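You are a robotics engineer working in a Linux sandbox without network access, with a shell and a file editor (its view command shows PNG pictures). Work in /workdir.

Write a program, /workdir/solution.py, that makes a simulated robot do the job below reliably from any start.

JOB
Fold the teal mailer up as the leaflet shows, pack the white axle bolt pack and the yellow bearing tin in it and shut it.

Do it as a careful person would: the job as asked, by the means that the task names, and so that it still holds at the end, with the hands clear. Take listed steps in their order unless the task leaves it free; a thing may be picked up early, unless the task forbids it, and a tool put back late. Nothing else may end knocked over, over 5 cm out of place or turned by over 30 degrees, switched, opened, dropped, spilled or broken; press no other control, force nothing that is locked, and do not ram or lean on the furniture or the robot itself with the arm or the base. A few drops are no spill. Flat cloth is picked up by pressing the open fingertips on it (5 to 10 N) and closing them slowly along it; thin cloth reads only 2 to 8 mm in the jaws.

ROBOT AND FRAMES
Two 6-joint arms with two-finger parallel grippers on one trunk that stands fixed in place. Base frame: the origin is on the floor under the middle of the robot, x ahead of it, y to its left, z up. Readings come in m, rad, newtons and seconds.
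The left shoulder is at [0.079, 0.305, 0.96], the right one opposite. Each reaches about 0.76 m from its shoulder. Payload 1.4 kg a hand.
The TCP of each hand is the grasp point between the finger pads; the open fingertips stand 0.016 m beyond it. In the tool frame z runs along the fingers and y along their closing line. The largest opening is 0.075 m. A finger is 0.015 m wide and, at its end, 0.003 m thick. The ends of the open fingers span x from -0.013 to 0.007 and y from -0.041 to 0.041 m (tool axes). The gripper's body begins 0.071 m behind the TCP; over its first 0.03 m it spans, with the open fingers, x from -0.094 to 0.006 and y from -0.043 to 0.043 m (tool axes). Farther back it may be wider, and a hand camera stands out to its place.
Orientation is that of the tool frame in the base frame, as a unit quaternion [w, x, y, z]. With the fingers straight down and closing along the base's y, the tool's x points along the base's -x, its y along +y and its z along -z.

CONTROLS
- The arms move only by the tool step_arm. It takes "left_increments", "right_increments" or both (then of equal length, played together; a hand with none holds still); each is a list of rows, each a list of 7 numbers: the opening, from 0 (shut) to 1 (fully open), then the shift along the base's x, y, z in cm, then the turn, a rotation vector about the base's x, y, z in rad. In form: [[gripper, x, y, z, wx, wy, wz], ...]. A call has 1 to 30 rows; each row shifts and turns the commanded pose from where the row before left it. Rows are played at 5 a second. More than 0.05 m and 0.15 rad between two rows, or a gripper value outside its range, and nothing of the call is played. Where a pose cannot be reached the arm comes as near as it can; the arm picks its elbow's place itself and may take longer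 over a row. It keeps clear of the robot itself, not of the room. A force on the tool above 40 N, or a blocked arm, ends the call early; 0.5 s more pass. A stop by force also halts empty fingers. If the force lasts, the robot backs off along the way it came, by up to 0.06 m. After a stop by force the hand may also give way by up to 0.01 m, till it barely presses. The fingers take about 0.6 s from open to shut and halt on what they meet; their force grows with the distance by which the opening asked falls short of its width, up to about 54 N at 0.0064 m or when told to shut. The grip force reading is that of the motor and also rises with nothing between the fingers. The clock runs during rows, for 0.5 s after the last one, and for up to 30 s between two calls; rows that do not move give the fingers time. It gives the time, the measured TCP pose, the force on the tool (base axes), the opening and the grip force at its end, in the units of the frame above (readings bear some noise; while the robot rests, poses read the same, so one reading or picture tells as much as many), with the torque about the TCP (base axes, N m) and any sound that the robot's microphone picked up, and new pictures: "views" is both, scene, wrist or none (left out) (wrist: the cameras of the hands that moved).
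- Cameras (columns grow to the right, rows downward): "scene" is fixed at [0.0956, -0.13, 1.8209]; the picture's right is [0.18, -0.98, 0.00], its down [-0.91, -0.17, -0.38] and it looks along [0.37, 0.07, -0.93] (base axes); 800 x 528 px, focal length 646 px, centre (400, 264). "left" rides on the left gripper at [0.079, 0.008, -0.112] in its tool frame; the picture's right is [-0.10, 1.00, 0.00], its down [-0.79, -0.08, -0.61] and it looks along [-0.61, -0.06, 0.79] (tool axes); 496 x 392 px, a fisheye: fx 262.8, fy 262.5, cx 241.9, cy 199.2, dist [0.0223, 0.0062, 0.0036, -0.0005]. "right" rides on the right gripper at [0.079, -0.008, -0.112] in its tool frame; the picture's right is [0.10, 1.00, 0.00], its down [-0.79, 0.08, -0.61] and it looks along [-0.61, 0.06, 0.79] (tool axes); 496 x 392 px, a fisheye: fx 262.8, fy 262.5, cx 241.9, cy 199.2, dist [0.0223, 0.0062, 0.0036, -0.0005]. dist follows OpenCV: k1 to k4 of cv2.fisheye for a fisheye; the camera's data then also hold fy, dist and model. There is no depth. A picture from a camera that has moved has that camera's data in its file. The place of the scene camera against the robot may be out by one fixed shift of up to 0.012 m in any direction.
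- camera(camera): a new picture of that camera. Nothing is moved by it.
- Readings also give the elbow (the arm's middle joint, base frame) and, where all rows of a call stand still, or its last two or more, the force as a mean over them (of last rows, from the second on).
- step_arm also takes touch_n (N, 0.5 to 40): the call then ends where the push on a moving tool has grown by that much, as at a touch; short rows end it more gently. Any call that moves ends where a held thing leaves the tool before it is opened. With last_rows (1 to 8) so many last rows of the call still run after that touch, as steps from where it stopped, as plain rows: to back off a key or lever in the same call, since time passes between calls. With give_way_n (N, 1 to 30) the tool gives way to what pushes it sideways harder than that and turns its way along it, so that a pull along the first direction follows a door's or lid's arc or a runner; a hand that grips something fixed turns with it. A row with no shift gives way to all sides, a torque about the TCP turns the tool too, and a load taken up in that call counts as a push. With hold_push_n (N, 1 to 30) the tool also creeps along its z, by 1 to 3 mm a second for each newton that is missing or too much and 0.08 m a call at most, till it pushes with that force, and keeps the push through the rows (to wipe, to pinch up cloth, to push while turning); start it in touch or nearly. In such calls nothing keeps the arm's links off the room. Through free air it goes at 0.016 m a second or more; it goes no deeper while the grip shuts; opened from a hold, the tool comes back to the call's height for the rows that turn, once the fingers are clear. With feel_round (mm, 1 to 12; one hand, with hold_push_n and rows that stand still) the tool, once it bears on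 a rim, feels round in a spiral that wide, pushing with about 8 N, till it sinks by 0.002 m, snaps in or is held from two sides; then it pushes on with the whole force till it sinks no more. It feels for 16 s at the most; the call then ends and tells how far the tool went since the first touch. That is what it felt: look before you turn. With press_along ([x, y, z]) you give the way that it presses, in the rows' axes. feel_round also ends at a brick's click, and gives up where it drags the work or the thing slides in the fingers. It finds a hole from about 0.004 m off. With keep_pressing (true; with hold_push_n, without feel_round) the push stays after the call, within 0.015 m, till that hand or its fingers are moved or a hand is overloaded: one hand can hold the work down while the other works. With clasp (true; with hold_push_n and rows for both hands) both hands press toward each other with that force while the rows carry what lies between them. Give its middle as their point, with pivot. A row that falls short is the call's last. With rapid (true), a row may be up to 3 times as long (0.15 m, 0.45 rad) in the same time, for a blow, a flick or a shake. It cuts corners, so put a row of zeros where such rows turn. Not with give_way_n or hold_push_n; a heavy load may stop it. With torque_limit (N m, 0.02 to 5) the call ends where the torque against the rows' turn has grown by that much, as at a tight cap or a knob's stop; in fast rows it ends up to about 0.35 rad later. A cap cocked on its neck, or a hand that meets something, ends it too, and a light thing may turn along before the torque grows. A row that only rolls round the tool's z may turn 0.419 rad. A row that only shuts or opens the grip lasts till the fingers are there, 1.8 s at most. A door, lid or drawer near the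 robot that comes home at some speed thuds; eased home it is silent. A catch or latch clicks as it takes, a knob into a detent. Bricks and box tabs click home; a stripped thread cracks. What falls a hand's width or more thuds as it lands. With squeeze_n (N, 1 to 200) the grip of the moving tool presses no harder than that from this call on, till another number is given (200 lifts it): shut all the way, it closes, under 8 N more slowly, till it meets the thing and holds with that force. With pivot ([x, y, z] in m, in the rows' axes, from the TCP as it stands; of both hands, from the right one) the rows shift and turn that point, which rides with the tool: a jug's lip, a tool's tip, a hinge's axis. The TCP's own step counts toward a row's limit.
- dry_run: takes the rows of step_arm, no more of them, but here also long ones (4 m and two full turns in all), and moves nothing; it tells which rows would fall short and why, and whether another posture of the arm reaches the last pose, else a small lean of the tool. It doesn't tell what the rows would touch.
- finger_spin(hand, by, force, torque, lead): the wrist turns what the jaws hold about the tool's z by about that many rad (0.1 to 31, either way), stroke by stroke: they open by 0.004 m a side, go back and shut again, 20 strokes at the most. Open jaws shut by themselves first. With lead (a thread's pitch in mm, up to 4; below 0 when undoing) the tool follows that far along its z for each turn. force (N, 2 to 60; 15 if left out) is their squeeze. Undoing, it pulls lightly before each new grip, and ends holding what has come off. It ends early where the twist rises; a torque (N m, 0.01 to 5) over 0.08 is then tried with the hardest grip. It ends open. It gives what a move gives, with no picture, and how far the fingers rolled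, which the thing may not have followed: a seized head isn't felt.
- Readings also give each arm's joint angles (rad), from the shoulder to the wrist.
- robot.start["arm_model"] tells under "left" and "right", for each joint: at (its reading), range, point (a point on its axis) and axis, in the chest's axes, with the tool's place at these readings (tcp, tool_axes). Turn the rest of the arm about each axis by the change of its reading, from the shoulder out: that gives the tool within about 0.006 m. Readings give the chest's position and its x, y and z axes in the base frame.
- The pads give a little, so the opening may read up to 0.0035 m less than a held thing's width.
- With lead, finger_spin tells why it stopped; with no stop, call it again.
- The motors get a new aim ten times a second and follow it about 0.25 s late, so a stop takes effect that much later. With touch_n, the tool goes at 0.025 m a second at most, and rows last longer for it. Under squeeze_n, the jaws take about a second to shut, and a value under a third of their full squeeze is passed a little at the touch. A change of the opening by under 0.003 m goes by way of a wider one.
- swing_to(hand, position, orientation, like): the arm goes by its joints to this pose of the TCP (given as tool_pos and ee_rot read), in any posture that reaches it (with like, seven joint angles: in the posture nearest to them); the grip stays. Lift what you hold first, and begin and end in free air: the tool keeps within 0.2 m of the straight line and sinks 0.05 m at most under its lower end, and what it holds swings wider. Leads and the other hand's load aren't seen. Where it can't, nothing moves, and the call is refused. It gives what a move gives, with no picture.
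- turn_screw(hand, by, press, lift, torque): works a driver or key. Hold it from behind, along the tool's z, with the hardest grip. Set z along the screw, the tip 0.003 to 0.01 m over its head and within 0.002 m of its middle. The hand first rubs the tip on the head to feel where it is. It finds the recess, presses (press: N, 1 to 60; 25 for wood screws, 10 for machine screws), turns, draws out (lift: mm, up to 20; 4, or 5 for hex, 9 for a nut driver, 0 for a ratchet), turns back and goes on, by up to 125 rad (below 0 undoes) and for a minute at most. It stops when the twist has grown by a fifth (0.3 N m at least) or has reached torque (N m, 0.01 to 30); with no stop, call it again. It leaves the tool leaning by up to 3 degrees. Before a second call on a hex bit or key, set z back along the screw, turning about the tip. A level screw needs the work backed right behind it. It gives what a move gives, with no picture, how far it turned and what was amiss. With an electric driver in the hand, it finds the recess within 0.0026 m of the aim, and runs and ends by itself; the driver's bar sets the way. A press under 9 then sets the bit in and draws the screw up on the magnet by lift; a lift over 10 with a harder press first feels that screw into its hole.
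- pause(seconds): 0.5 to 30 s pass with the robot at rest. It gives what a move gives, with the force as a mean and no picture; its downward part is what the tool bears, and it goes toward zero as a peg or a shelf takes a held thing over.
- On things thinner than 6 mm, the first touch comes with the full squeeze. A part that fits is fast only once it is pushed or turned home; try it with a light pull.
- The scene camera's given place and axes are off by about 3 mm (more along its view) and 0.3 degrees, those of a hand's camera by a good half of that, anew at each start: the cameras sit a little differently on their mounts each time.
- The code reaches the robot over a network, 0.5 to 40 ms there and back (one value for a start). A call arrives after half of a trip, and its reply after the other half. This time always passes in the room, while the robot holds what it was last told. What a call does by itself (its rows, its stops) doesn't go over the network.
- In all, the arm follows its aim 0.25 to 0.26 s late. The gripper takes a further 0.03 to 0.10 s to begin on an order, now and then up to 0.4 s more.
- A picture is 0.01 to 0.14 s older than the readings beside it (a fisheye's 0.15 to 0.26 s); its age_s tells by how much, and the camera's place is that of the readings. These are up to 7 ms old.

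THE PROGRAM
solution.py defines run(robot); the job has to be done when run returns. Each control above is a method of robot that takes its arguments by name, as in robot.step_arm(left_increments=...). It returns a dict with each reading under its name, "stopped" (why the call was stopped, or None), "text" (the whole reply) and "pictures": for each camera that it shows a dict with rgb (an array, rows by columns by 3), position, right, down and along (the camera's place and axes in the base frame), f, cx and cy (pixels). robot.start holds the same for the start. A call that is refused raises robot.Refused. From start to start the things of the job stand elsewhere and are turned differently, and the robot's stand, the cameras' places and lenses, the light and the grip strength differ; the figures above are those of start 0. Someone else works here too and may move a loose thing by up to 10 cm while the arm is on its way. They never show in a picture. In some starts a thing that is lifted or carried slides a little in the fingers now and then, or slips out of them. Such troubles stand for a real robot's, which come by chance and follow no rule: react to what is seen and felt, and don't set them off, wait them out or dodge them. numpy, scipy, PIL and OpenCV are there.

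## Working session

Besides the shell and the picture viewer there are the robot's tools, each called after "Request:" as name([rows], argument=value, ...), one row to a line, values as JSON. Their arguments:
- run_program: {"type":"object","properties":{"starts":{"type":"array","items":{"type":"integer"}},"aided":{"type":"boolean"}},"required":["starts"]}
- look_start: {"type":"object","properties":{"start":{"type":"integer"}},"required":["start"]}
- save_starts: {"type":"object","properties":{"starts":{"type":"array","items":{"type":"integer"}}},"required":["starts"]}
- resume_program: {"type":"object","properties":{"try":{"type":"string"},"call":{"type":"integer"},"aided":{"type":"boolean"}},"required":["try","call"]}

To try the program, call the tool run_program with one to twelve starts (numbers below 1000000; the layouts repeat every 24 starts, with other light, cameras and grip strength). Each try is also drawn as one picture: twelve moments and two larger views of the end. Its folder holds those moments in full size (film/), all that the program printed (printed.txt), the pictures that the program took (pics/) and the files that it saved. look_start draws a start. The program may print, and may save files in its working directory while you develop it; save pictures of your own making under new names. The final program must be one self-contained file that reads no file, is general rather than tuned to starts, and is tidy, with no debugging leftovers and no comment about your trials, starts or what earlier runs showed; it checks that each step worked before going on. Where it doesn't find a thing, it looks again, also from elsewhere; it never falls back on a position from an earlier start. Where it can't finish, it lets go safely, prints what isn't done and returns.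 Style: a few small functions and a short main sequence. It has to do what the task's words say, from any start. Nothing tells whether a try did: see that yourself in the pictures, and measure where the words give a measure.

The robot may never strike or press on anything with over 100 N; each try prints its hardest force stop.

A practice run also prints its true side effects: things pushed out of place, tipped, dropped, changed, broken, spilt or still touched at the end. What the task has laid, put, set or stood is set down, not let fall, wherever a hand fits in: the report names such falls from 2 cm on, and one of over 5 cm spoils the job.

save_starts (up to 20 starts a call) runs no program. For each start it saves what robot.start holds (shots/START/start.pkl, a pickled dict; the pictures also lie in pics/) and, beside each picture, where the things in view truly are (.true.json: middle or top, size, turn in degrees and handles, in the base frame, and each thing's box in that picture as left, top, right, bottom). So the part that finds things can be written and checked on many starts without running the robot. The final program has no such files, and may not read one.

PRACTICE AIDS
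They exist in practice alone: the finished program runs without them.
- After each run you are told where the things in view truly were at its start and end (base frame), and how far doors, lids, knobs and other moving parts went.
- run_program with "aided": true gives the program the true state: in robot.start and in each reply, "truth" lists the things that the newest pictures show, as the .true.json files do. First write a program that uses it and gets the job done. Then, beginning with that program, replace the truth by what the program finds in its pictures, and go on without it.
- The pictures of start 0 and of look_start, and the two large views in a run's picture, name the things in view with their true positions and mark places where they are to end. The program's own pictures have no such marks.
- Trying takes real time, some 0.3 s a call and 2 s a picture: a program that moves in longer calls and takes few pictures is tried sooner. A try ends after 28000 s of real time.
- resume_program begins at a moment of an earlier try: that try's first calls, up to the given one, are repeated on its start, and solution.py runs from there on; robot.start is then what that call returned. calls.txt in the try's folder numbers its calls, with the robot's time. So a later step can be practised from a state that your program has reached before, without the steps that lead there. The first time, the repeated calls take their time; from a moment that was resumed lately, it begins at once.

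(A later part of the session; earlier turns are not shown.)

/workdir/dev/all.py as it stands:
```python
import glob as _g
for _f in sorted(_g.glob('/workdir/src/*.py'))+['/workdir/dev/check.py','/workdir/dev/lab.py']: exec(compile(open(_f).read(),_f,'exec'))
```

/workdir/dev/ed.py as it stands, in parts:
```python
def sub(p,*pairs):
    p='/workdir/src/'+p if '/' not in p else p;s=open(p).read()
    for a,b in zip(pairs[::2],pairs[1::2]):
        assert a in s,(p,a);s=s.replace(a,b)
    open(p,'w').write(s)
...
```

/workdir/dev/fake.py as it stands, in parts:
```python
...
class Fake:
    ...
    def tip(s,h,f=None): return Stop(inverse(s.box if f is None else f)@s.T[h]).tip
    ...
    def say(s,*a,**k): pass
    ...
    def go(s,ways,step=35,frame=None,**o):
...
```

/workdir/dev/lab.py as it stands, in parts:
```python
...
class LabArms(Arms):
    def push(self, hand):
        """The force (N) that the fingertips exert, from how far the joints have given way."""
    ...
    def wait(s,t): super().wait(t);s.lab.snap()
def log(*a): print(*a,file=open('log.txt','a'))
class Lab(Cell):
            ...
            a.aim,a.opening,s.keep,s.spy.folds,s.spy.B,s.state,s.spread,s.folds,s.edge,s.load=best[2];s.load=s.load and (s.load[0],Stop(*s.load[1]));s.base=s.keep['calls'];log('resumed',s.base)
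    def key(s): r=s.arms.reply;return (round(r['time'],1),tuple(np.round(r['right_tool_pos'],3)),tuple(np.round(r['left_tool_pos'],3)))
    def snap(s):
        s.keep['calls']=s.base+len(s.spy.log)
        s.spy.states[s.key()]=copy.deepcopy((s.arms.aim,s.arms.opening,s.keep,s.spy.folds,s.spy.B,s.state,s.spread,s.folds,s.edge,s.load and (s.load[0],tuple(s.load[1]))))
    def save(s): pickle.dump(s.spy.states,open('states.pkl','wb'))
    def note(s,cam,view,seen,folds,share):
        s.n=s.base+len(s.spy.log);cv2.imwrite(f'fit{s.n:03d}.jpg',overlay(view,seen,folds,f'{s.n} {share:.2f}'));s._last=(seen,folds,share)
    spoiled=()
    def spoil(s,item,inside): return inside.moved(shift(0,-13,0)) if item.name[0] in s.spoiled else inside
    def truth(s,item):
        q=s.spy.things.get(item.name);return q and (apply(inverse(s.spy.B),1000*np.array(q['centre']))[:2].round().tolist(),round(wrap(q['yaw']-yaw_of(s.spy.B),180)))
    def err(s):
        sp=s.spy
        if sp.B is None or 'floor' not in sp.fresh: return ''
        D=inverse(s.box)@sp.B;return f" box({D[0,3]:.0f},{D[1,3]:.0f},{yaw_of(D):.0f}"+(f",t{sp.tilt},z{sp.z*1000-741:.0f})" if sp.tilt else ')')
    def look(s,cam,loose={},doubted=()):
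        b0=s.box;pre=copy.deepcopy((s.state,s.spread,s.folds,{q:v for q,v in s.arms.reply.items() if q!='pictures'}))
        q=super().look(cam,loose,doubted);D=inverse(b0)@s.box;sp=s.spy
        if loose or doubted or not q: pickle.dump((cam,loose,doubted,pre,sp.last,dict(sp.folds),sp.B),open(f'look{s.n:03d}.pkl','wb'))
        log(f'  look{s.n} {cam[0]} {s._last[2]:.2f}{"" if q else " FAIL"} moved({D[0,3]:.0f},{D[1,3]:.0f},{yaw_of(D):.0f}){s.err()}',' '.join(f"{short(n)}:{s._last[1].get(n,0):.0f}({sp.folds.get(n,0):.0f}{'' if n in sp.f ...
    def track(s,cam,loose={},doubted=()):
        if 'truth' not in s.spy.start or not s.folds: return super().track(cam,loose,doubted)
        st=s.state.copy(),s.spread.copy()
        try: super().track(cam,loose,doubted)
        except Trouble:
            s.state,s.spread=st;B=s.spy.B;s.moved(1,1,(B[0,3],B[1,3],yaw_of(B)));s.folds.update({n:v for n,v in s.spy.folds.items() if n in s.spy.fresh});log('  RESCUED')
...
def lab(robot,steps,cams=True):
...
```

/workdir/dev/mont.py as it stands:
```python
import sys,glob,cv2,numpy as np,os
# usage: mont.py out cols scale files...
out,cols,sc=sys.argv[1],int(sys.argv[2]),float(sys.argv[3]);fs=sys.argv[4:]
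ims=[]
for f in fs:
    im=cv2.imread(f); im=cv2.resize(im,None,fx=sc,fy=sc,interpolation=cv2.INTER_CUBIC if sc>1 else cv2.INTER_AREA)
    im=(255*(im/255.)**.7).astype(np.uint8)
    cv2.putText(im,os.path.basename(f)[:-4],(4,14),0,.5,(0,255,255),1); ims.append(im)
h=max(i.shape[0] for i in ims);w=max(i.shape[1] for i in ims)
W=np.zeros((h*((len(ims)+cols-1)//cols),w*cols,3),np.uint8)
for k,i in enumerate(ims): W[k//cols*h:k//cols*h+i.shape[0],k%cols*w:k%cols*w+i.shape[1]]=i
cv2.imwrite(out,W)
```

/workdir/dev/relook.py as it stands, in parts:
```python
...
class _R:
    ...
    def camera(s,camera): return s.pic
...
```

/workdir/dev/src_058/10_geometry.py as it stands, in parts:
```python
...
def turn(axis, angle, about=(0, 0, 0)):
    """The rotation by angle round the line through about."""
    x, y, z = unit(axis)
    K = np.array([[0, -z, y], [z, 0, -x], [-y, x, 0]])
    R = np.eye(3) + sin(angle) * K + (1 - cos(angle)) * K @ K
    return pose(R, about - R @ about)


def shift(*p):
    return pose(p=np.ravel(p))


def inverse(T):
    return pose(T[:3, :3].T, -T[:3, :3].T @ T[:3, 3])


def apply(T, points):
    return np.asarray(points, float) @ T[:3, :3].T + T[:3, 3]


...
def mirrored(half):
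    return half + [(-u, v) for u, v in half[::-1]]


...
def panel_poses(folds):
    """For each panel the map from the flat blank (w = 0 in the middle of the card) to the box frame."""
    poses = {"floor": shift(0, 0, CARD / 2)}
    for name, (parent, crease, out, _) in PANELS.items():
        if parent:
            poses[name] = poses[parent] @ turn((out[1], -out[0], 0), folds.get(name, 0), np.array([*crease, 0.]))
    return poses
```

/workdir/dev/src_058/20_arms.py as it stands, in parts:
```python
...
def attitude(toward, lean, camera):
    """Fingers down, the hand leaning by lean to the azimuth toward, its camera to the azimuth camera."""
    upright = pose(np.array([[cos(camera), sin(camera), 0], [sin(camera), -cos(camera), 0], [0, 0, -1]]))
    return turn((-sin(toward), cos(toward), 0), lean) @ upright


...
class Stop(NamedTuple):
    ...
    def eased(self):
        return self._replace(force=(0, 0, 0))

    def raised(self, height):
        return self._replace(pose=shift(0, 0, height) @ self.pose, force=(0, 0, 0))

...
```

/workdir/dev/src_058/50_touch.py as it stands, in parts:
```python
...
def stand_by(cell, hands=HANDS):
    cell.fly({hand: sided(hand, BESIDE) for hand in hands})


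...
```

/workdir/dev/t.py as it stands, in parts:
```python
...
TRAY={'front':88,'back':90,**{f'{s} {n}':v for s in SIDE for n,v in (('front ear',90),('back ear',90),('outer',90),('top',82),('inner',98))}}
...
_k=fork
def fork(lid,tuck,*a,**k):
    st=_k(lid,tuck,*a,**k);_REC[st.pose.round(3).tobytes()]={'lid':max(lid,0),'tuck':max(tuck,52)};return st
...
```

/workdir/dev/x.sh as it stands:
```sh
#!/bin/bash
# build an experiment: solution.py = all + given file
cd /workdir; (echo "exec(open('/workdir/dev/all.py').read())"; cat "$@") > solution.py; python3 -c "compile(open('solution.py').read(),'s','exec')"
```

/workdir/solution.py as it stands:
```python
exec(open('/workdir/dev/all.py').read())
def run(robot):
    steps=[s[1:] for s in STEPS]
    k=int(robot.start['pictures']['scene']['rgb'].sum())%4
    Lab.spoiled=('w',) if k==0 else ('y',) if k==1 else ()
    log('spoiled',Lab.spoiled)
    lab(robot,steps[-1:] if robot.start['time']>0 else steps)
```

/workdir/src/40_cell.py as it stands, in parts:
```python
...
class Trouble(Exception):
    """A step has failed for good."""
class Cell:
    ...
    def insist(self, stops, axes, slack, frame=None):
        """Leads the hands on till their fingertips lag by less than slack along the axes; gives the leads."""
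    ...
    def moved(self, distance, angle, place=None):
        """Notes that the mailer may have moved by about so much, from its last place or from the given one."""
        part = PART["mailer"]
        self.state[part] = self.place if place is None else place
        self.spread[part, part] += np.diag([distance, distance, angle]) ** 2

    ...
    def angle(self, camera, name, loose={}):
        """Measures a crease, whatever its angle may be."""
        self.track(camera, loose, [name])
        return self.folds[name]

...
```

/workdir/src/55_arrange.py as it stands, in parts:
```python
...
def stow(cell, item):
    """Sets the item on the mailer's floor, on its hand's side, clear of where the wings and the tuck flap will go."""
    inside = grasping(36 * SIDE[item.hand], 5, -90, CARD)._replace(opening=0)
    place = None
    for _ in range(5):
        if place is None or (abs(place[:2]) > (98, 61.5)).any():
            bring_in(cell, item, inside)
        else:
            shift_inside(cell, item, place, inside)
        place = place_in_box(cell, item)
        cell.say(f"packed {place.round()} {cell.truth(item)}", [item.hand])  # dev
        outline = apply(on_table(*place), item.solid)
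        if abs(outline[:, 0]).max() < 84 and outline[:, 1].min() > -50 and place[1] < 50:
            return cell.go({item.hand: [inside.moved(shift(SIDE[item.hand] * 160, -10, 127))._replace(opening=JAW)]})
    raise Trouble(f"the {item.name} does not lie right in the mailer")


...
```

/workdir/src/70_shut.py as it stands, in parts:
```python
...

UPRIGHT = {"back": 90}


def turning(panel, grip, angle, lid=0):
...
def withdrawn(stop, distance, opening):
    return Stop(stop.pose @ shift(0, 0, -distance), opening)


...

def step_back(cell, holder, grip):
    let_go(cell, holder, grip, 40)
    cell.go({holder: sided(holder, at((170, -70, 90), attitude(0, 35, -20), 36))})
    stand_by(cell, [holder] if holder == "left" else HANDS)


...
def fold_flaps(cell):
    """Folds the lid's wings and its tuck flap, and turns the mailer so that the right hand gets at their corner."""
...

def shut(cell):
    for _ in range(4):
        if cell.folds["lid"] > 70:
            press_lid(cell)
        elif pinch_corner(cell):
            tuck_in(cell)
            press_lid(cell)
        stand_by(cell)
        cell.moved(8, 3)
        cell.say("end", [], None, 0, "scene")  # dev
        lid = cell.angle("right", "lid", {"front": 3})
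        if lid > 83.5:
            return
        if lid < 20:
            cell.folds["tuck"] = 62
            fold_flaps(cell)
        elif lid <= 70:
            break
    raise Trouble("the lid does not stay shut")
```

```bash
cd /workdir; grep -H -E "[lr]w:" runs/061_*/log.txt | sed 's/runs.061_//; s/.log.txt//' | awk '{print $1,$2,$4,$(NF-1)}' | grep -v -E "w:-?[0-9]\(|w:[12][0-9]\(" ; cat src/35_plan.py | head -60
```

```text
start46: look361 0.77 lw:92(90)
start46: look396 0.81 rw:95(92)
start47: look322 0.70 lw:93(92)
start47: look357 0.79 rw:93(90)
start48: look335 0.81 lw:93(91)
start48: look370 0.89 rw:87(85)
start49: look346 0.85 lw:93(91)
start49: look381 0.79 rw:95(92)
start50: look324 0.78 lw:95(93)
start50: look359 0.87 rw:90(88)
start51: look348 0.80 lw:94(90)
start51: look383 0.88 rw:92(88)
start52: look305 0.81 lw:97(93)
start52: look340 0.85 rw:93(91)
start53: look318 0.82 lw:93(92)
start53: look353 0.68 rw:94(93)
start54: look304 0.88 lw:77(72)
start54: look319 0.83 lw:93(91)
start54: look354 0.74 rw:93(93)
start55: look337 0.81 lw:92(90)
start55: look372 0.78 rw:93(90)
start65: look323 0.85 lw:95(92)
start65: look358 0.88 rw:93(91)
start75: look342 0.82 lw:98(92)
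start75: look377 0.86 rw:90(87)


# ---------------------------------------------------------------- maps of the table

class Item(NamedTuple):
    name: str
    hand: str
    colour: str
    outline: list
    height: float

    @property
    def solid(self):
        return np.array([(x, y, z) for x, y in self.outline for z in (0, self.height)])


PACK = Item("white axle bolt pack", "right", "red", mirrored([(45, -22), (45, 22)]), 22)
TIN = Item("yellow bearing tin", "left", "yellow", [(27.5 * cos(a), 27.5 * sin(a)) for a in range(0, 360, 20)], 21)
GRID = 2.0
MAP_X, MAP_Y = np.arange(100, 900, GRID), np.arange(-760, 640, GRID)


def panel_solids(folds):
    return [apply(T, [(u, v, 0) for u, v in PANELS[name][3]]) for name, T in panel_poses(folds).items()]


class Map:
    """A picture redrawn onto the table top, with its colours told apart from that of the wood."""

    def __init__(self, view):
        self.eye = view.camera[:3, 3]
        x, y = np.meshgrid(MAP_X, MAP_Y, indexing="ij")
        pixels = view.pixels(np.dstack([x, y, 0 * x + TABLE]))
        self.seen = view.sample(view.hidden, pixels, 1) == 0
        r, g, b = np.moveaxis(np.log(view.sample(view.rgb, pixels) + 6), 2, 0)
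        warm = self.seen & (r > g) & (g > b + .18)
        red, yellow = (c - np.median(c[warm] if warm.any() else c) for c in (r - g, g - b))
        self.teal = view.sample(view.teal, pixels) > .08
        self.wood = (red < .2) & (yellow > -.13) & (yellow < .25) & ~self.teal
        self.marks = {"red": red > .33, "yellow": (yellow > .35) & (red < .25)}

    def front_edge(self):
        """The x at which the table top begins."""
        bare = (self.seen & ~self.teal)[:, abs(MAP_Y) < 420]
        share = (self.wood[:, abs(MAP_Y) < 420] & bare).sum(1) / (bare.sum(1) + 1)
        return MAP_X[np.cumsum((share - .5) * bare.any(1))[MAP_X < 450].argmin()]

    def silhouette(self, solids, place, half):
        shape = np.zeros((2 * half + 1, 2 * half + 1), np.uint8)
        for solid in solids:
            rays = apply(on_table(*place), solid) - self.eye
            shadow = self.eye[:2] + rays[:, :2] * (TABLE - self.eye[2]) / np.minimum(rays[:, 2:], -1)
            corners = ((shadow - place[:2])[:, ::-1] / GRID + half).clip(-999, 999)
            cv2.fillConvexPoly(shape, cv2.convexHull(np.int32(8 * corners)), 1, shift=3)
        return shape

    def match(self, mask, solids, around, radius, yaws):
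        """How well (up to 1) and at which x, y and yaw the solids' silhouette covers the mask best."""
        score = np.float32(np.where(mask, 1, -1) * self.seen)
        near = np.hypot(MAP_X[:, None] - around[0], MAP_Y - around[1]) < radius
```

```bash
cd /workdir; ls runs/061_start75/pics | tail -22 | grep png; python3 dev/mont.py /tmp/m.png 3 1 runs/061_start75/pics/452_left.png runs/061_start75/pics/455_right.png runs/061_start75/pics/457_right.png runs/061_start75/pics/461_right.png runs/061_start75/pics/465_right.png; cat src/10_geometry.py | sed -n 60,129p; tail -22 runs/061_start75/calls.txt | cut -c1-200
```

```text
434_right.png
437_right.png
441_left.png
446_right.png
449_right.png
452_left.png
455_right.png
457_right.png
461_right.png
464_scene.png
465_right.png
    return pose(T[:3, :3].T, -T[:3, :3].T @ T[:3, 3])


def apply(T, points):
    return np.asarray(points, float) @ T[:3, :3].T + T[:3, 3]


def on_table(x, y, yaw):
    return shift(x, y, TABLE) @ turn(W, yaw)


def yaw_of(T):
    return np.degrees(np.arctan2(T[1, 0], T[0, 0]))


def rotvec(R):
    return Rotation.from_matrix(R[:3, :3]).as_rotvec()


def nudged(T, twist):
    """T shifted by twist[:3] and turned in place by the rotation vector twist[3:]."""
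    return pose(Rotation.from_rotvec(twist[3:], degrees=True).as_matrix() @ T[:3, :3], T[:3, 3] + twist[:3])


def difference(A, B):
    """The twist that takes B to A."""
    return np.r_[A[:3, 3] - B[:3, 3], np.degrees(rotvec(A @ inverse(B)))]


# ---------------------------------------------------------------- the mailer

def mirrored(half):
    return half + [(-u, v) for u, v in half[::-1]]


def build_panels():
    """name: (parent, a point of the crease, the way outward, outline), all as the blank lies flat."""
    panels = {
        "floor": (None, (0, 0), (0, 1), mirrored([(98, -61.5), (98, 61.5)])),
        "front": ("floor", (0, -61.5), (0, -1),
                  mirrored([(0.1, -110), (7.5, -113), (11, -120.5), (95, -120.5), (95, -61.5)])),
        "back": ("floor", (0, 61.5), (0, 1), mirrored([(95, 61.5), (95, 120.5)])),
        "lid": ("back", (0, 120.5), (0, 1), mirrored([(88.5, 120.5), (88.5, 240)])),
        "tuck": ("lid", (0, 240), (0, 1),
                 mirrored([(82.5, 240), (82.5, 273), (80, 282.5), (72.5, 290), (63, 292.5)])),
    }
    ear = [(95, 64.5), (152, 64.5), (152, 102), (129, 116), (95, 118.5)]
    wing = [(87, 122.5), (99, 127), (112, 138), (126, 154), (137.5, 175), (137.5, 217), (87, 234)]
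    for side, s in SIDE.items():
        for name, parent, u0, outline in (
                ("front ear", "front", 95, [(u, -v) for u, v in ear]),
                ("back ear", "back", 95, ear),
                ("wing", "lid", 87, wing),
                ("outer", "floor", 98, [(98, -61.5), (157.3, -61.5), (157.3, 61.5), (98, 61.5)]),
                ("top", side + " outer", 157.3, [(157.3, -58.5), (164, -58.5), (164, 58.5), (157.3, 58.5)]),
                ("inner", side + " top", 164, [(164, -58), (221.5, -55), (221.5, 55), (164, 58)])):
            panels[f"{side} {name}"] = (parent, (s * u0, 0), (s, 0), [(s * u, v) for u, v in outline])
    return panels


PANELS = build_panels()


def panel_poses(folds):
    """For each panel the map from the flat blank (w = 0 in the middle of the card) to the box frame."""
    poses = {"floor": shift(0, 0, CARD / 2)}
    for name, (parent, crease, out, _) in PANELS.items():
        if parent:
            poses[name] = poses[parent] @ turn((out[1], -out[0], 0), folds.get(name, 0), np.array([*crease, 0.]))
    return poses
405 746.9 s step_arm
406 748.3 s step_arm
407 749.4 s pause
408 749.5 s camera
409 752.5 s step_arm
410 758.1 s step_arm
411 758.1 s camera
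412 760.4 s step_arm
413 761.6 s pause
414 761.6 s camera
415 767.5 s step_arm
416 767.5 s camera
417 770.1 s step_arm
418 770.2 s camera
419 771.7 s step_arm
420 787.3 s pause
421 790.3 s step_arm
422 790.3 s camera
423 792.1 s step_arm
424 793.2 s pause
425 793.3 s camera
426 793.3 s camera
```

View /tmp/m.png

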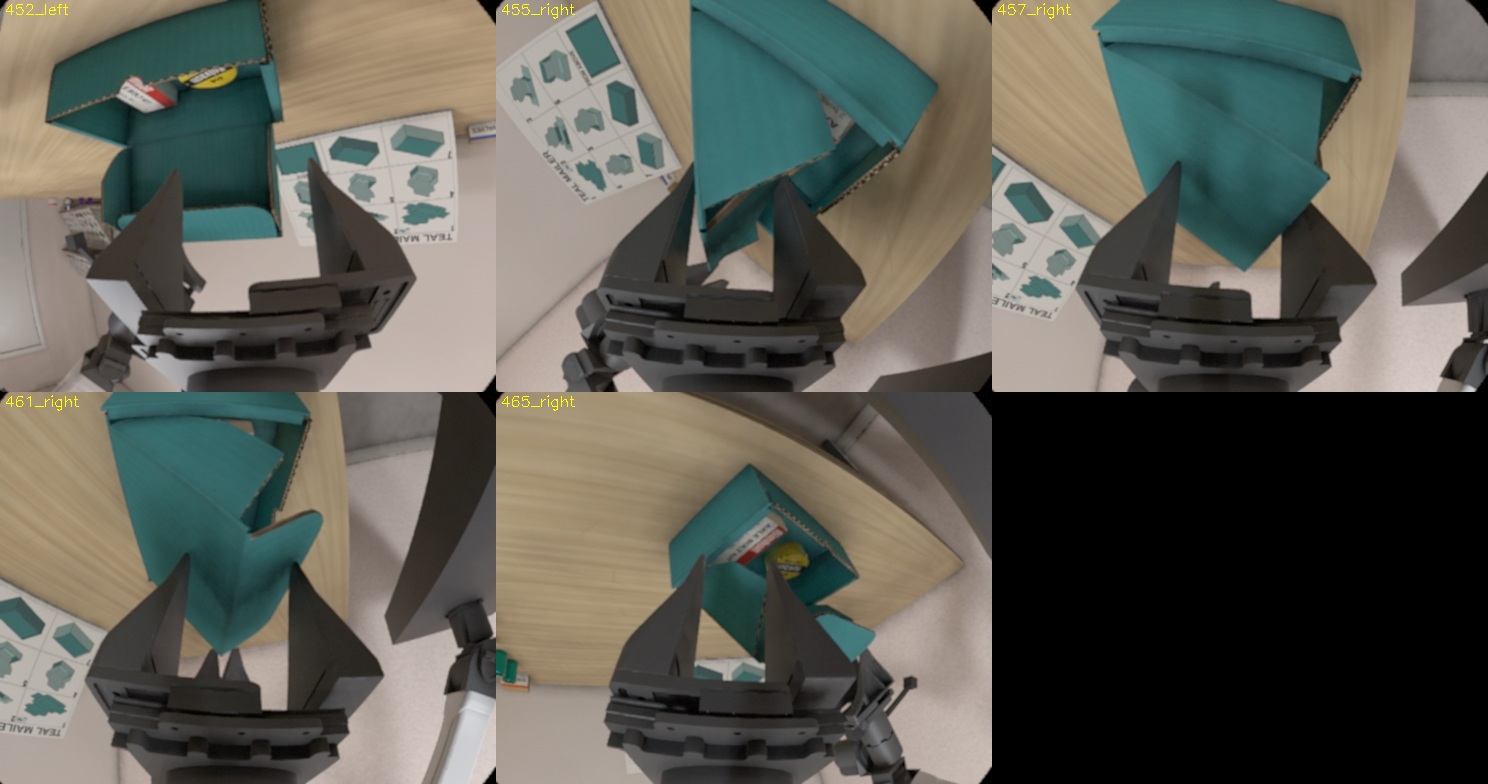

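```bash
cd /workdir; ls runs/058_start27; grep -o "lid turns[^;]*;" runs/058_start27/*.txt | head; cat > dev/e21.py <<'E'
def step(cell):
    names = ["tuck", "lid", "back", "front", "left wing", "right wing"]
    stages = ((22, 2, 46), (36, 2.4, 42), (43,2.5,40), (50, 2.6, 38), (56,2.7,36), (62, 2.8, 34), (73, 3.5, 30))
    cell.go({"left": [BESIDE.mirrored()]})
    for lid, down, lean in stages:
        cell.go({"right": [fork(lid, 115, 1, 0, down, lean=lean)]}, step=16)
        cell.say(f"in {lid} {(inverse(cell.box)[:3,:3]@cell.arms.push('right')).round(1)}", ["right"], names, 1, "right")
    cell.spy.camera(camera='left')
    cell.go({'left':[at((60, -120, 60), attitude(-80, 55, -80), JAW).mirrored()]})
    cell.arms.wait(1);cell.say('x',HANDS,names,0,'left')
def run(robot): lab(robot,[step])
E
dev/x.sh dev/e21.py
```

```text
calls.txt
film
film.png
pics
printed.txt
solution.py
```

Request:
resume_program(try="061_start75", call=414, aided=true)

```text
start 75: the program crashed; ended at 759 s after 0 calls; force stops 1, the hardest at 43 N; side effects: mailer lid is still touched; picture: runs/062_start75/film.png
truly, at the start (base frame, m): teal mailer middle [0.503, 0.061, 0.741], turned 168.0 degrees; white axle bolt pack middle [0.374, -0.32, 0.751], turned -26.0 degrees; teal mailer inside top [0.502, 0.057, 0.743], turned 168.0 degrees; yellow bearing tin middle [0.438, 0.344, 0.75], turned -52.0 degrees; paste pot middle [0.576, -0.385, 0.761], turned -100.0 degrees; teal mailer tuck flap middle [0.448, -0.2, 0.741], turned to -0.0 degrees (shut 90.0, open 0.0); teal mailer right lid wing middle [0.359, -0.095, 0.741], turned to 0.0 degrees (shut 90.0, open 0.0); teal mailer right front ear middle [0.401, 0.174, 0.741], turned to -0.0 degrees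 (shut 90.0, open 0.0)
truly, at the end (base frame, m): teal mailer middle [0.417, 0.069, 0.741], turned -118.0 degrees; white axle bolt pack middle [0.397, -0.497, 0.751], turned 0.0 degrees; teal mailer inside top [0.421, 0.067, 0.743], turned -118.0 degrees; yellow bearing tin middle [0.416, 0.076, 0.753], turned -110.0 degrees; teal mailer tuck flap middle [0.462, 0.045, 0.946], turned to -0.9 degrees (shut 90.0, open 0.0); teal mailer right lid wing middle [0.412, -0.052, 0.861], turned to 8.8 degrees (shut 90.0, open 0.0); teal mailer lid middle [0.467, 0.042, 0.86], turned to 3.5 degrees (shut 90.0, open 0.0); teal mailer front wall middle [0.362, 0.099, 0.771], turned to 88.2 degrees (shut 90.0, open 0.0); teal mailer left wall top middle [0.463, 0.153, 0.8], turned to 92.3 degrees (shut 90.0, open 0.0); teal mailer right wall top middle [0.372, -0.015, 0.8], turned to 91.9 degrees (shut 90.0, open 0.0); teal mailer left front ear middle [0.432, 0.169, 0.771], turned to 89.5 degrees (shut 90.0, open 0.0); teal mailer left inner wall middle [0.461, 0.15, 0.771], turned to 87.0 degrees (shut 90.0, open 0.0); teal mailer left outer wall middle [0.464, 0.156, 0.771], turned to 89.5 degrees (shut 90.0, open 0.0); teal mailer left lid wing middle [0.519, 0.138, 0.862], turned to 0.3 degrees (shut 90.0, open 0.0); teal mailer right inner wall middle [0.374, -0.011, 0.771], turned to 87.4 degrees (shut 90.0, open 0.0); teal mailer right outer wall middle [0.371, -0.018, 0.771], turned to 89.5 degrees (shut 90.0, open 0.0)
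truly, parts that move: teal mailer tuck flap turns from 90 (shut) to 0 (open) degrees: -0 at the start, -1.5 to 0.4 on the way, -0.9 at the end; teal mailer right lid wing turns from 90 (shut) to 0 (open) degrees: 0 at the start, -0.1 to 22.2 on the way, 8.8 at the end; teal mailer right front ear turns from 90 (shut) to 0 (open) degrees: -0 at the start, -17.5 to 167.5 on the way, 89.6 at the end; teal mailer right inner wall turns from 90 (shut) to 0 (open) degrees: 0 at the start, 0 to 111 on the way, 87.4 at the end; teal mailer right wall top turns from 90 (shut) to 0 (open) degrees: 0 at the start, -0.2 to 94 on the way, 91.9 at the end; teal mailer right outer wall turns from 90 (shut) to 0 (open) degrees: 0 at the start, 0 to 90.5 on the way, 89.5 at the end; teal mailer front wall turns from 90 (shut) to 0 (open) degrees: 0 at the start, 0 to 142.7 on the way, 88.2 at the end; teal mailer lid turns from 90 (shut) to 0 (open) degrees: -0 at the start, -0.6 to 15 on the way, 3.5 at the end
Traceback (most recent call last):
  File "solution.py", line 12, in run
    def run(robot): lab(robot,[step])
                    ~~~^^^^^^^^^^^^^^
  File "/workdir/dev/lab.py", line 95, in lab
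    c=Lab(robot);c.cams=cams
  File "/workdir/dev/lab.py", line 58, in __init__
    if best[0]>2.5: raise SystemError(f'NO STATE {k} {best[:2]}')
                    ^^^^^^^^^^^^^^^^^^^^^^^^^^^^^^^^^^^^^^^^^^^^^
SystemError: NO STATE (759.0, (np.float64(0.429), np.float64(-0.008), np.float64(0.917)), (np.float64(0.363), np.float64(0.13), np.float64(0.876))) (np.float64(13.010000000000012), '/workdir/runs/061_start65/states.pkl')
```

```bash
cd /workdir; cat dev/ed.py; cat dev/t.py; python3 - <<'E'
exec(open('dev/ed.py').read())
p='src/70_shut.py';s=open(p).read()
a=s.index('def fork(');b=s.index('def step_back(')
s=s[:a]+'''def fork(lid, tuck, finger, force=(0, 0, 0), opening=None, tilt=None):
    """The waypoint astride the crease between lid and tuck flap: fingertip 1 lies on the flap, or -1 on the lid."""
    poses = panel_poses({**UPRIGHT, "lid": lid, "tuck": tuck})
    tips = {-1: apply(poses["lid"], (35, 204, -CARD)), 1: apply(poses["tuck"], (35, 276.5, -CARD))}
    opening = opening or np.linalg.norm(tips[1] - tips[-1])
    tilt = max(-52, lid + tuck / 2 - 90) if tilt is None else tilt
    A = turn(U, tilt) @ attitude(0, np.interp(lid, (16, 73, 79), (48, 30, 25)), 0)
    stop = at(tips[finger], A, opening, finger, force)
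    return stop._replace(pose=stop.pose @ shift(-6, 0, 0), point=(6, *stop.point[1:]))


def pinch_corner(cell):
    """Presses the tuck flap down past square, then pinches it against the lid; tells whether it is held so."""
    ajar = max(0, cell.folds["lid"] - 4)

    def astride(lid, tuck, back=0, down=0, opening=JAW):
        return fork(ajar + lid, tuck, 1, apply(turn(U, ajar), (0, back, -down)), opening)

    entry = astride(-2, 44)
    press = [astride(*stage) for stage in ((3, 52, -.3, 0), (10, 60, -.4, .8), (16, 70, -.1, 1.8), (17, 80, .4, 2.7),
                                           (15, 92, 1.3, 3.7), (11, 104, 1.5, 4.2))]
    watching = at((70, -60 - ajar, 130), attitude(-80, 50, -80), JAW).mirrored()
    cell.go({"left": [watching], "right": [entry.moved(shift(u, 8, 14)) for u in (110, 0)]})
    cell.go({"right": [entry] + press}, step=6)
    cell.say("pressed", ["right"], ["tuck", "lid"], 1, "right")  # dev
    if cell.here("right").tip[2] > press[-1].tip[2] - 12:
        lead = shift(cell.insist({"right": press[-1]}, (0, 1, 1), 5)["right"])
        pinch = [astride(11, 104, 1.3, 3.7, opening).moved(lead) for opening in (69, 62, 55)]
        cell.go({"right": pinch + [astride(11, 108, .8, 3, None), astride(12, 115, 0, 1.5, None)]}, step=8)
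        cell.folds.update(lid=ajar + 11, tuck=112)
        cell.moved(5, 2)
        cell.say(f"pinched {lead[:3, 3].round()}", ["right"], ["tuck", "lid"], 1)  # dev
        if cell.look("left", {"lid": 4}, ["tuck"]) and cell.folds["tuck"] > 80:
            return True
    here = cell.here("right", JAW)
    cell.go({"right": [here, here, withdrawn(here, 90, JAW)]}, step=15)
    cell.folds.update(lid=ajar + 3, tuck=62)
    return False


def lowering(cell, *angles):
    return [fork(lid, 115, 1, (0, 0, -1.5 - lid / 40)) for lid in angles if lid > cell.folds["lid"]]


def tuck_in(cell):
    """Lowers the pinched lid, which may drag the mailer along, till the flap is inside the front wall."""
    names = ["tuck", "lid", "back", "front", "left wing", "right wing"]  # dev
    cell.go({"left": [BESIDE.mirrored()], "right": lowering(cell, 22, 36, 50)}, step=16)
    cell.folds["lid"] = max(48, cell.folds["lid"])
    cell.moved(5, 2)
    cell.look("left", {"lid": 5, "tuck": 5})
    if cell.botch(): return  # dev
    cell.go({"right": lowering(cell, 62, 73)}, step=16)
    cell.say("in", ["right"], names, 1, "right")  # dev
    cell.go({"right": [fork(75, 100, -1, (0, 0, -5), 51, 20), fork(79, 100, -1, (0, 0, -5.5), 58, 0)]}, step=12)
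    cell.say("upright", ["right"], names, -1, "right")  # dev


def press_lid(cell):
    if cell.botched(): return  # dev
    home = fork(90, 90, -1, (0, 0, -8), 58, -8)
    above = home.raised(130)._replace(opening=JAW)
    if cell.folds["lid"] > 70:
        cell.go({"right": [home.raised(70), home.raised(30)]})
    cell.go({"right": [home, home]}, step=6)
    cell.arms.wait(15)
    cell.say("home", ["right"], None, -1)  # dev
    cell.go({"right": [home.eased(), home.raised(30)]}, step=10)
    cell.go({"right": [above, above.moved(shift(120, 0, 0))]})
    cell.folds.update(lid=90, tuck=90)
    cell.say("shut", ["right"], ["lid", "tuck"], 0, "right")  # dev


'''+s[b:]
a=s.index('def shut(')
s=s[:a]+'''def shut(cell):
    for _ in range(5):
        if cell.folds["lid"] > 70:
            press_lid(cell)
        elif pinch_corner(cell):
            tuck_in(cell)
            press_lid(cell)
        stand_by(cell)
        cell.moved(8, 3)
        cell.say("end", [], None, 0, "scene")  # dev
        lid = cell.angle("right", "lid", {"front": 3})
        if lid > 83.5:
            return
        if lid <= 70:
            cell.folds["tuck"] = 65
            cell.track("right", {"lid": 4, "tuck": 8})
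        if lid < 20:
            fold_flaps(cell)
    raise Trouble("the lid does not stay shut")
'''
open(p,'w').write(s)
p='src/55_arrange.py';s=open(p).read()
s=s.replace('outline[:, 1].min() > -50','outline[:, 1].min() > -43')
open(p,'w').write(s)
E
```

```text
def sub(p,*pairs):
    p='/workdir/src/'+p if '/' not in p else p;s=open(p).read()
    for a,b in zip(pairs[::2],pairs[1::2]):
        assert a in s,(p,a);s=s.replace(a,b)
    open(p,'w').write(s)
def cut(p,a,b,new):
    p='/workdir/src/'+p if '/' not in p else p;s=open(p).read();i=s.index(a);j=s.index(b,i) if b else len(s)
    open(p,'w').write(s[:i]+new+s[j:])
exec(open('/workdir/dev/all.py').read());exec(open('/workdir/dev/fake.py').read())
TRAY={'front':88,'back':90,**{f'{s} {n}':v for s in SIDE for n,v in (('front ear',90),('back ear',90),('outer',90),('top',82),('inner',98))}}
_t=turning
def turning(panel,grip,angle,lid=0):
    st=_t(panel,grip,angle,lid);f={panel:angle,'lid':lid};_REC[st.pose.round(3).tobytes()]=f;_REC[st.mirrored().pose.round(3).tobytes()]={n.replace('right','left'):v for n,v in f.items()};return st
_c=curling
def curling(a,*k):
    st=_c(a,*k);_REC[st.pose.round(3).tobytes()]={'right wing':a};_REC[st.mirrored().pose.round(3).tobytes()]={'left wing':a};return st
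_k=fork
def fork(lid,tuck,*a,**k):
    st=_k(lid,tuck,*a,**k);_REC[st.pose.round(3).tobytes()]={'lid':max(lid,0),'tuck':max(tuck,52)};return st
_b=behind_lid
def behind_lid(a,*k):
    st=_b(a,*k);_REC[st.pose.round(3).tobytes()]={'back':a-6,'lid':8*(a>80)};return st
def whole(edge):
    c=Fake(max(426,edge+108),-15,-92,quiet=True);c.edge=edge;c.bench=max(398,edge+100)
    _s=seat_tabs
    def st(cell,h,g): _s(cell,h,g);cell.arms.clicks+=2
    globals()['seat_tabs']=st
    pry_front(c);push_front(c,True);c.go({"left": sided("left", BESIDE), "right": [prying(5, JAW, JAW).raised(50)]});push_front(c,False);c.go({"left": sided("left", BESIDE), "right": [prying(5, JAW, JAW).raised(70)]});stand_by(c);fold_back(c);build_side(c,'right');build_side(c,'left');c.folds['lid']=0;fold_flaps(c);shut(c);globals()['seat_tabs']=_s
    return c
if __name__=='__main__': whole(int(sys.argv[1]))
```

```bash
cd /workdir; cat dev/fake.py; python3 - <<'E'
exec(open('dev/ed.py').read())
sub('70_shut.py','''    if cell.folds["lid"] > 70:
        cell.go({"right": [home.raised(70)''','''    if cell.folds["lid"] > CAUGHT:
        cell.go({"right": [home.raised(70)''','''        if cell.folds["lid"] > 70:
            press_lid''','''        if cell.folds["lid"] > CAUGHT:
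            press_lid''','if lid <= 70:','if lid <= CAUGHT:','UPRIGHT = {"back": 90}\n','UPRIGHT = {"back": 90}\nCAUGHT = 63  # the lid springs back from beyond this angle unless its flap is inside the front wall\n')
sub('dev/lab.py','    spoiled=()\n','''    spoiled=();botching=0;_b=0
    def botch(s):
        if not s.botching: return False
        a,s.botching,s._b=s.botching,0,1
        s.go({'right':lowering(s,*[q for q in (62,) if q<a],a)},step=16);s.arms.wait(8)
        h=s.here('right',JAW);s.go({'right':[h,h,h,withdrawn(h,110,JAW),withdrawn(h,110,JAW).moved(shift(80,0,0))]},step=15)
        s.folds.update(lid=90,tuck=90);log('BOTCHED',a);return True
    def botched(s): b,s._b=s._b,0;return b
''')
E
```

```text
# offline run of the job's motions: joint room and clearances (dev only)
import sys
_REC={}
def _wrap(f):
    def g(panel,folds,*a,**k):
        st=f(panel,folds,*a,**k);_REC[st.pose.round(3).tobytes()]=dict(folds);_REC[st.mirrored().pose.round(3).tobytes()]={n.replace('right','left'):v for n,v in folds.items()};return st
    return g
pushing=_wrap(pushing);scooping=_wrap(scooping)
class FakeArms:
    def __init__(s): s.opening={h:75 for h in HANDS};s.clicks=0
    def wait(s,t): pass
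    def push(s,h): return np.zeros(3)
    def width(s,h): return max(2.2,s.opening[h])
class Fake:
    def __init__(s,x=430,y=0,yaw=-90,folds={},lim=8,quiet=False):
        s.place=np.array([x,y,yaw],float);s.bench=x;s.edge=x-100;s.folds=dict(folds);s.now=dict(folds);s.arms=FakeArms();s.lim=lim;s.quiet=quiet;s.frames=[];s._f=dict(folds)
        s.T={h:s.box@at((SIDE[h]*200,-30,150),attitude(90-90*SIDE[h],20,-90)).pose for h in HANDS}
    @property
    def box(s): return on_table(*s.place)
    def tool(s,h): return s.T[h]
    def tip(s,h,f=None): return Stop(inverse(s.box if f is None else f)@s.T[h]).tip
    def here(s,h,o=0,f=None): return Stop(inverse(s.box if f is None else f)@s.T[h],o)
    def look(s,*a,**k): return 1
    def insist(s,st,*a): return {h:np.zeros(3) for h in st}
    def check(s,*a,**k): return True
    def moved(s,a,b,p=None):
        if p is not None: s.place=np.array(p,float)
    def track(s,*a,**k): pass
    def angle(s,c,n,*a): return s.folds.get(n,0)
    def fly(s,w,frame=None): s.go(w,frame=frame)
    def say(s,*a,**k): pass
    def grip(s,h,o,**k): s.arms.opening[h]=o
    def go(s,ways,step=35,frame=None,**o):
        F=s.box if frame is None else frame;worst={}
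        for n,v in s.folds.items():
            if s._f.get(n)!=v: s.now[n]=v
        s._f=dict(s.folds)
        def note(k,d,i):
            if k not in worst or d<worst[k][0]: worst[k]=(d,i)
        for i in range(max(map(len,ways.values()))):
            st={h:w[i].moved(F) for h,w in ways.items() if i<len(w)};rec=[_REC.get(w[i].pose.round(3).tobytes()) for h,w in ways.items() if i<len(w)]
            f0=dict(s.now)
            for r in rec:
                if r: s.now.update(r)
            n=max(1,min(8,int(max(max(np.linalg.norm(d[:3])/15,np.linalg.norm(d[3:])/10) for d in [difference(q.pose,s.T[h]) for h,q in st.items()]))))
            for h,q in st.items():
                s.arms.opening[h]=q.opening if q.opening is not None else s.arms.opening[h]
                note(h[0]+' room',100*joint_room(h,straining(h,q.pose,q.force,apply(q.pose,q.point))),i)
            for t in np.arange(1,n+1)/n:
                T={h:between(s.T[h],st[h].pose,t) if h in st else s.T[h] for h in HANDS};f={k:f0.get(k,0)+t*(v-f0.get(k,0)) for k,v in s.now.items()};PP=panel_poses(f);Wd={}
                for h in HANDS:
                    pts,names=hand_points(s.arms.opening[h]);w=apply(T[h],pts);sp=arm_spheres(h,T[h]);Wd[h]=(w,sp)
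                    if h not in st and not any(rec): continue
                    note(h[0]+' room',100*joint_room(h,T[h]),i)
                    far=np.array([m[0]!='f' or m[2] not in'01' for m in names]);j=np.argmin(np.where(far,w[:,2],9e9));note(f'{h[0]} table',w[j,2]-TABLE,f'{i}{names[j]}')
                    for m,(_,_,_,O) in PANELS.items():
                        Ti=inverse(F@PP[m]);q=apply(Ti,w);near=abs(q[:,2])<s.lim+2
                        if near.any():
                            d=poly_dist(q[near],O);j=np.argmin(d)
                            if m!='floor' or far[near][j]: note(f'{h[0]} {m}',d[j],f'{i}{names[near][j]}')
                        if len(sp): note(f'{h[0]} {m}',poly_dist(apply(Ti,sp),O).min()-38,f'{i}arm')
                from scipy.spatial import cKDTree as K
                (a,sa),(b,sb)=Wd.values();d=K(a).query(b)[0].min()
                if len(sa) and len(sb): d=min(d,K(sa).query(b)[0].min()-38,K(sb).query(a)[0].min()-38,K(sa).query(sb)[0].min()-76)
                note('hands',d,i)
            for h,q in st.items(): s.T[h]=q.pose
            s.frames.append((F,dict(s.now),{h:(s.T[h],s.arms.opening[h]) for h in HANDS}))
        fr=sys._getframe(1);fr=fr.f_back if fr.f_code.co_name in('press_down','lift_off','both') else fr
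        t=' '.join(f'[{k} {d:.0f} @{i}]' for k,(d,i) in worst.items() if d<(30 if k=='hands' else 15 if 'room' in k else s.lim))
        t=' '.join(f'[{k} {d:.0f} @{i}]' for k,(d,i) in worst.items() if d<(30 if k=='hands' else 15 if 'room' in k else s.lim) and not(s.quiet and str(i)[-3:] in("f-0","f+0")and d>-1.9))
        if t or not s.quiet: print(f'{fr.f_code.co_name}:{fr.f_lineno} ({len(s.frames)-1})',t)
        return True
    def show(s,idx,**k): cv2.imwrite('/tmp/v.png',np.hstack([draw(*s.frames[i],**k) for i in idx]))
```

```bash
cd /workdir; cat > dev/t2.py <<'E'
exec(open('/workdir/dev/t.py').read().replace("__name__=='__main__'","0"))
Fake.botch=Fake.botched=lambda s:0
for x,y,yaw,lid in eval(sys.argv[1]):
    print('--',x,y,yaw,lid)
    c=Fake(x,y,yaw,{**TRAY,'left wing':91,'right wing':91,'lid':lid,'tuck':65 if lid>5 else 54},quiet=True)
    stand_by(c);pinch_corner(c);tuck_in(c);press_lid(c);stand_by(c)
E
python3 dev/t2.py "[(398,40,-116,1),(428,40,-116,1),(398,40,-116,22),(398,40,-116,33),(398,40,-116,45),(370,50,-120,33),(428,30,-108,33),(350,9,-107,33)]" 2>&1 | cut -c1-230
```

```text
-- 398 40 -116 1
fly:30 (0) [l room 14 @0]
tuck_in:115 (19) [r front 2 @1f+1]
-- 428 40 -116 1
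fly:30 (0) [l room -2 @0]
tuck_in:115 (19) [r front 2 @1f+1]
-- 398 40 -116 22
fly:30 (0) [l room 14 @0]
tuck_in:115 (18) [r front 2 @1f+1]
-- 398 40 -116 33
fly:30 (0) [l room 14 @0]
tuck_in:115 (17) [r front 2 @1f+1]
-- 398 40 -116 45
fly:30 (0) [l room 14 @0]
pinch_corner:91 (14) [hands 27 @4]
tuck_in:115 (17) [r front 2 @1f+1]
-- 370 50 -120 33
tuck_in:115 (17) [r front 2 @1f+1]
-- 428 30 -108 33
tuck_in:115 (17) [r front 2 @1f+1]
-- 350 9 -107 33
tuck_in:115 (17) [r front 2 @1f+1]
```

```bash
cd /workdir; cat > dev/full.py <<'E'
def run(robot):
    steps=[s[1:] for s in STEPS]
    k=int(robot.start['pictures']['scene']['rgb'].sum())
    Lab.spoiled=('w',) if k%3==0 else ()
    Lab.botching=(0,52,60,0,60,73,56)[k%7]
    log('spoiled',Lab.spoiled,Lab.botching)
    lab(robot,steps)
E
dev/x.sh dev/full.py
```

```text
(no output)
```

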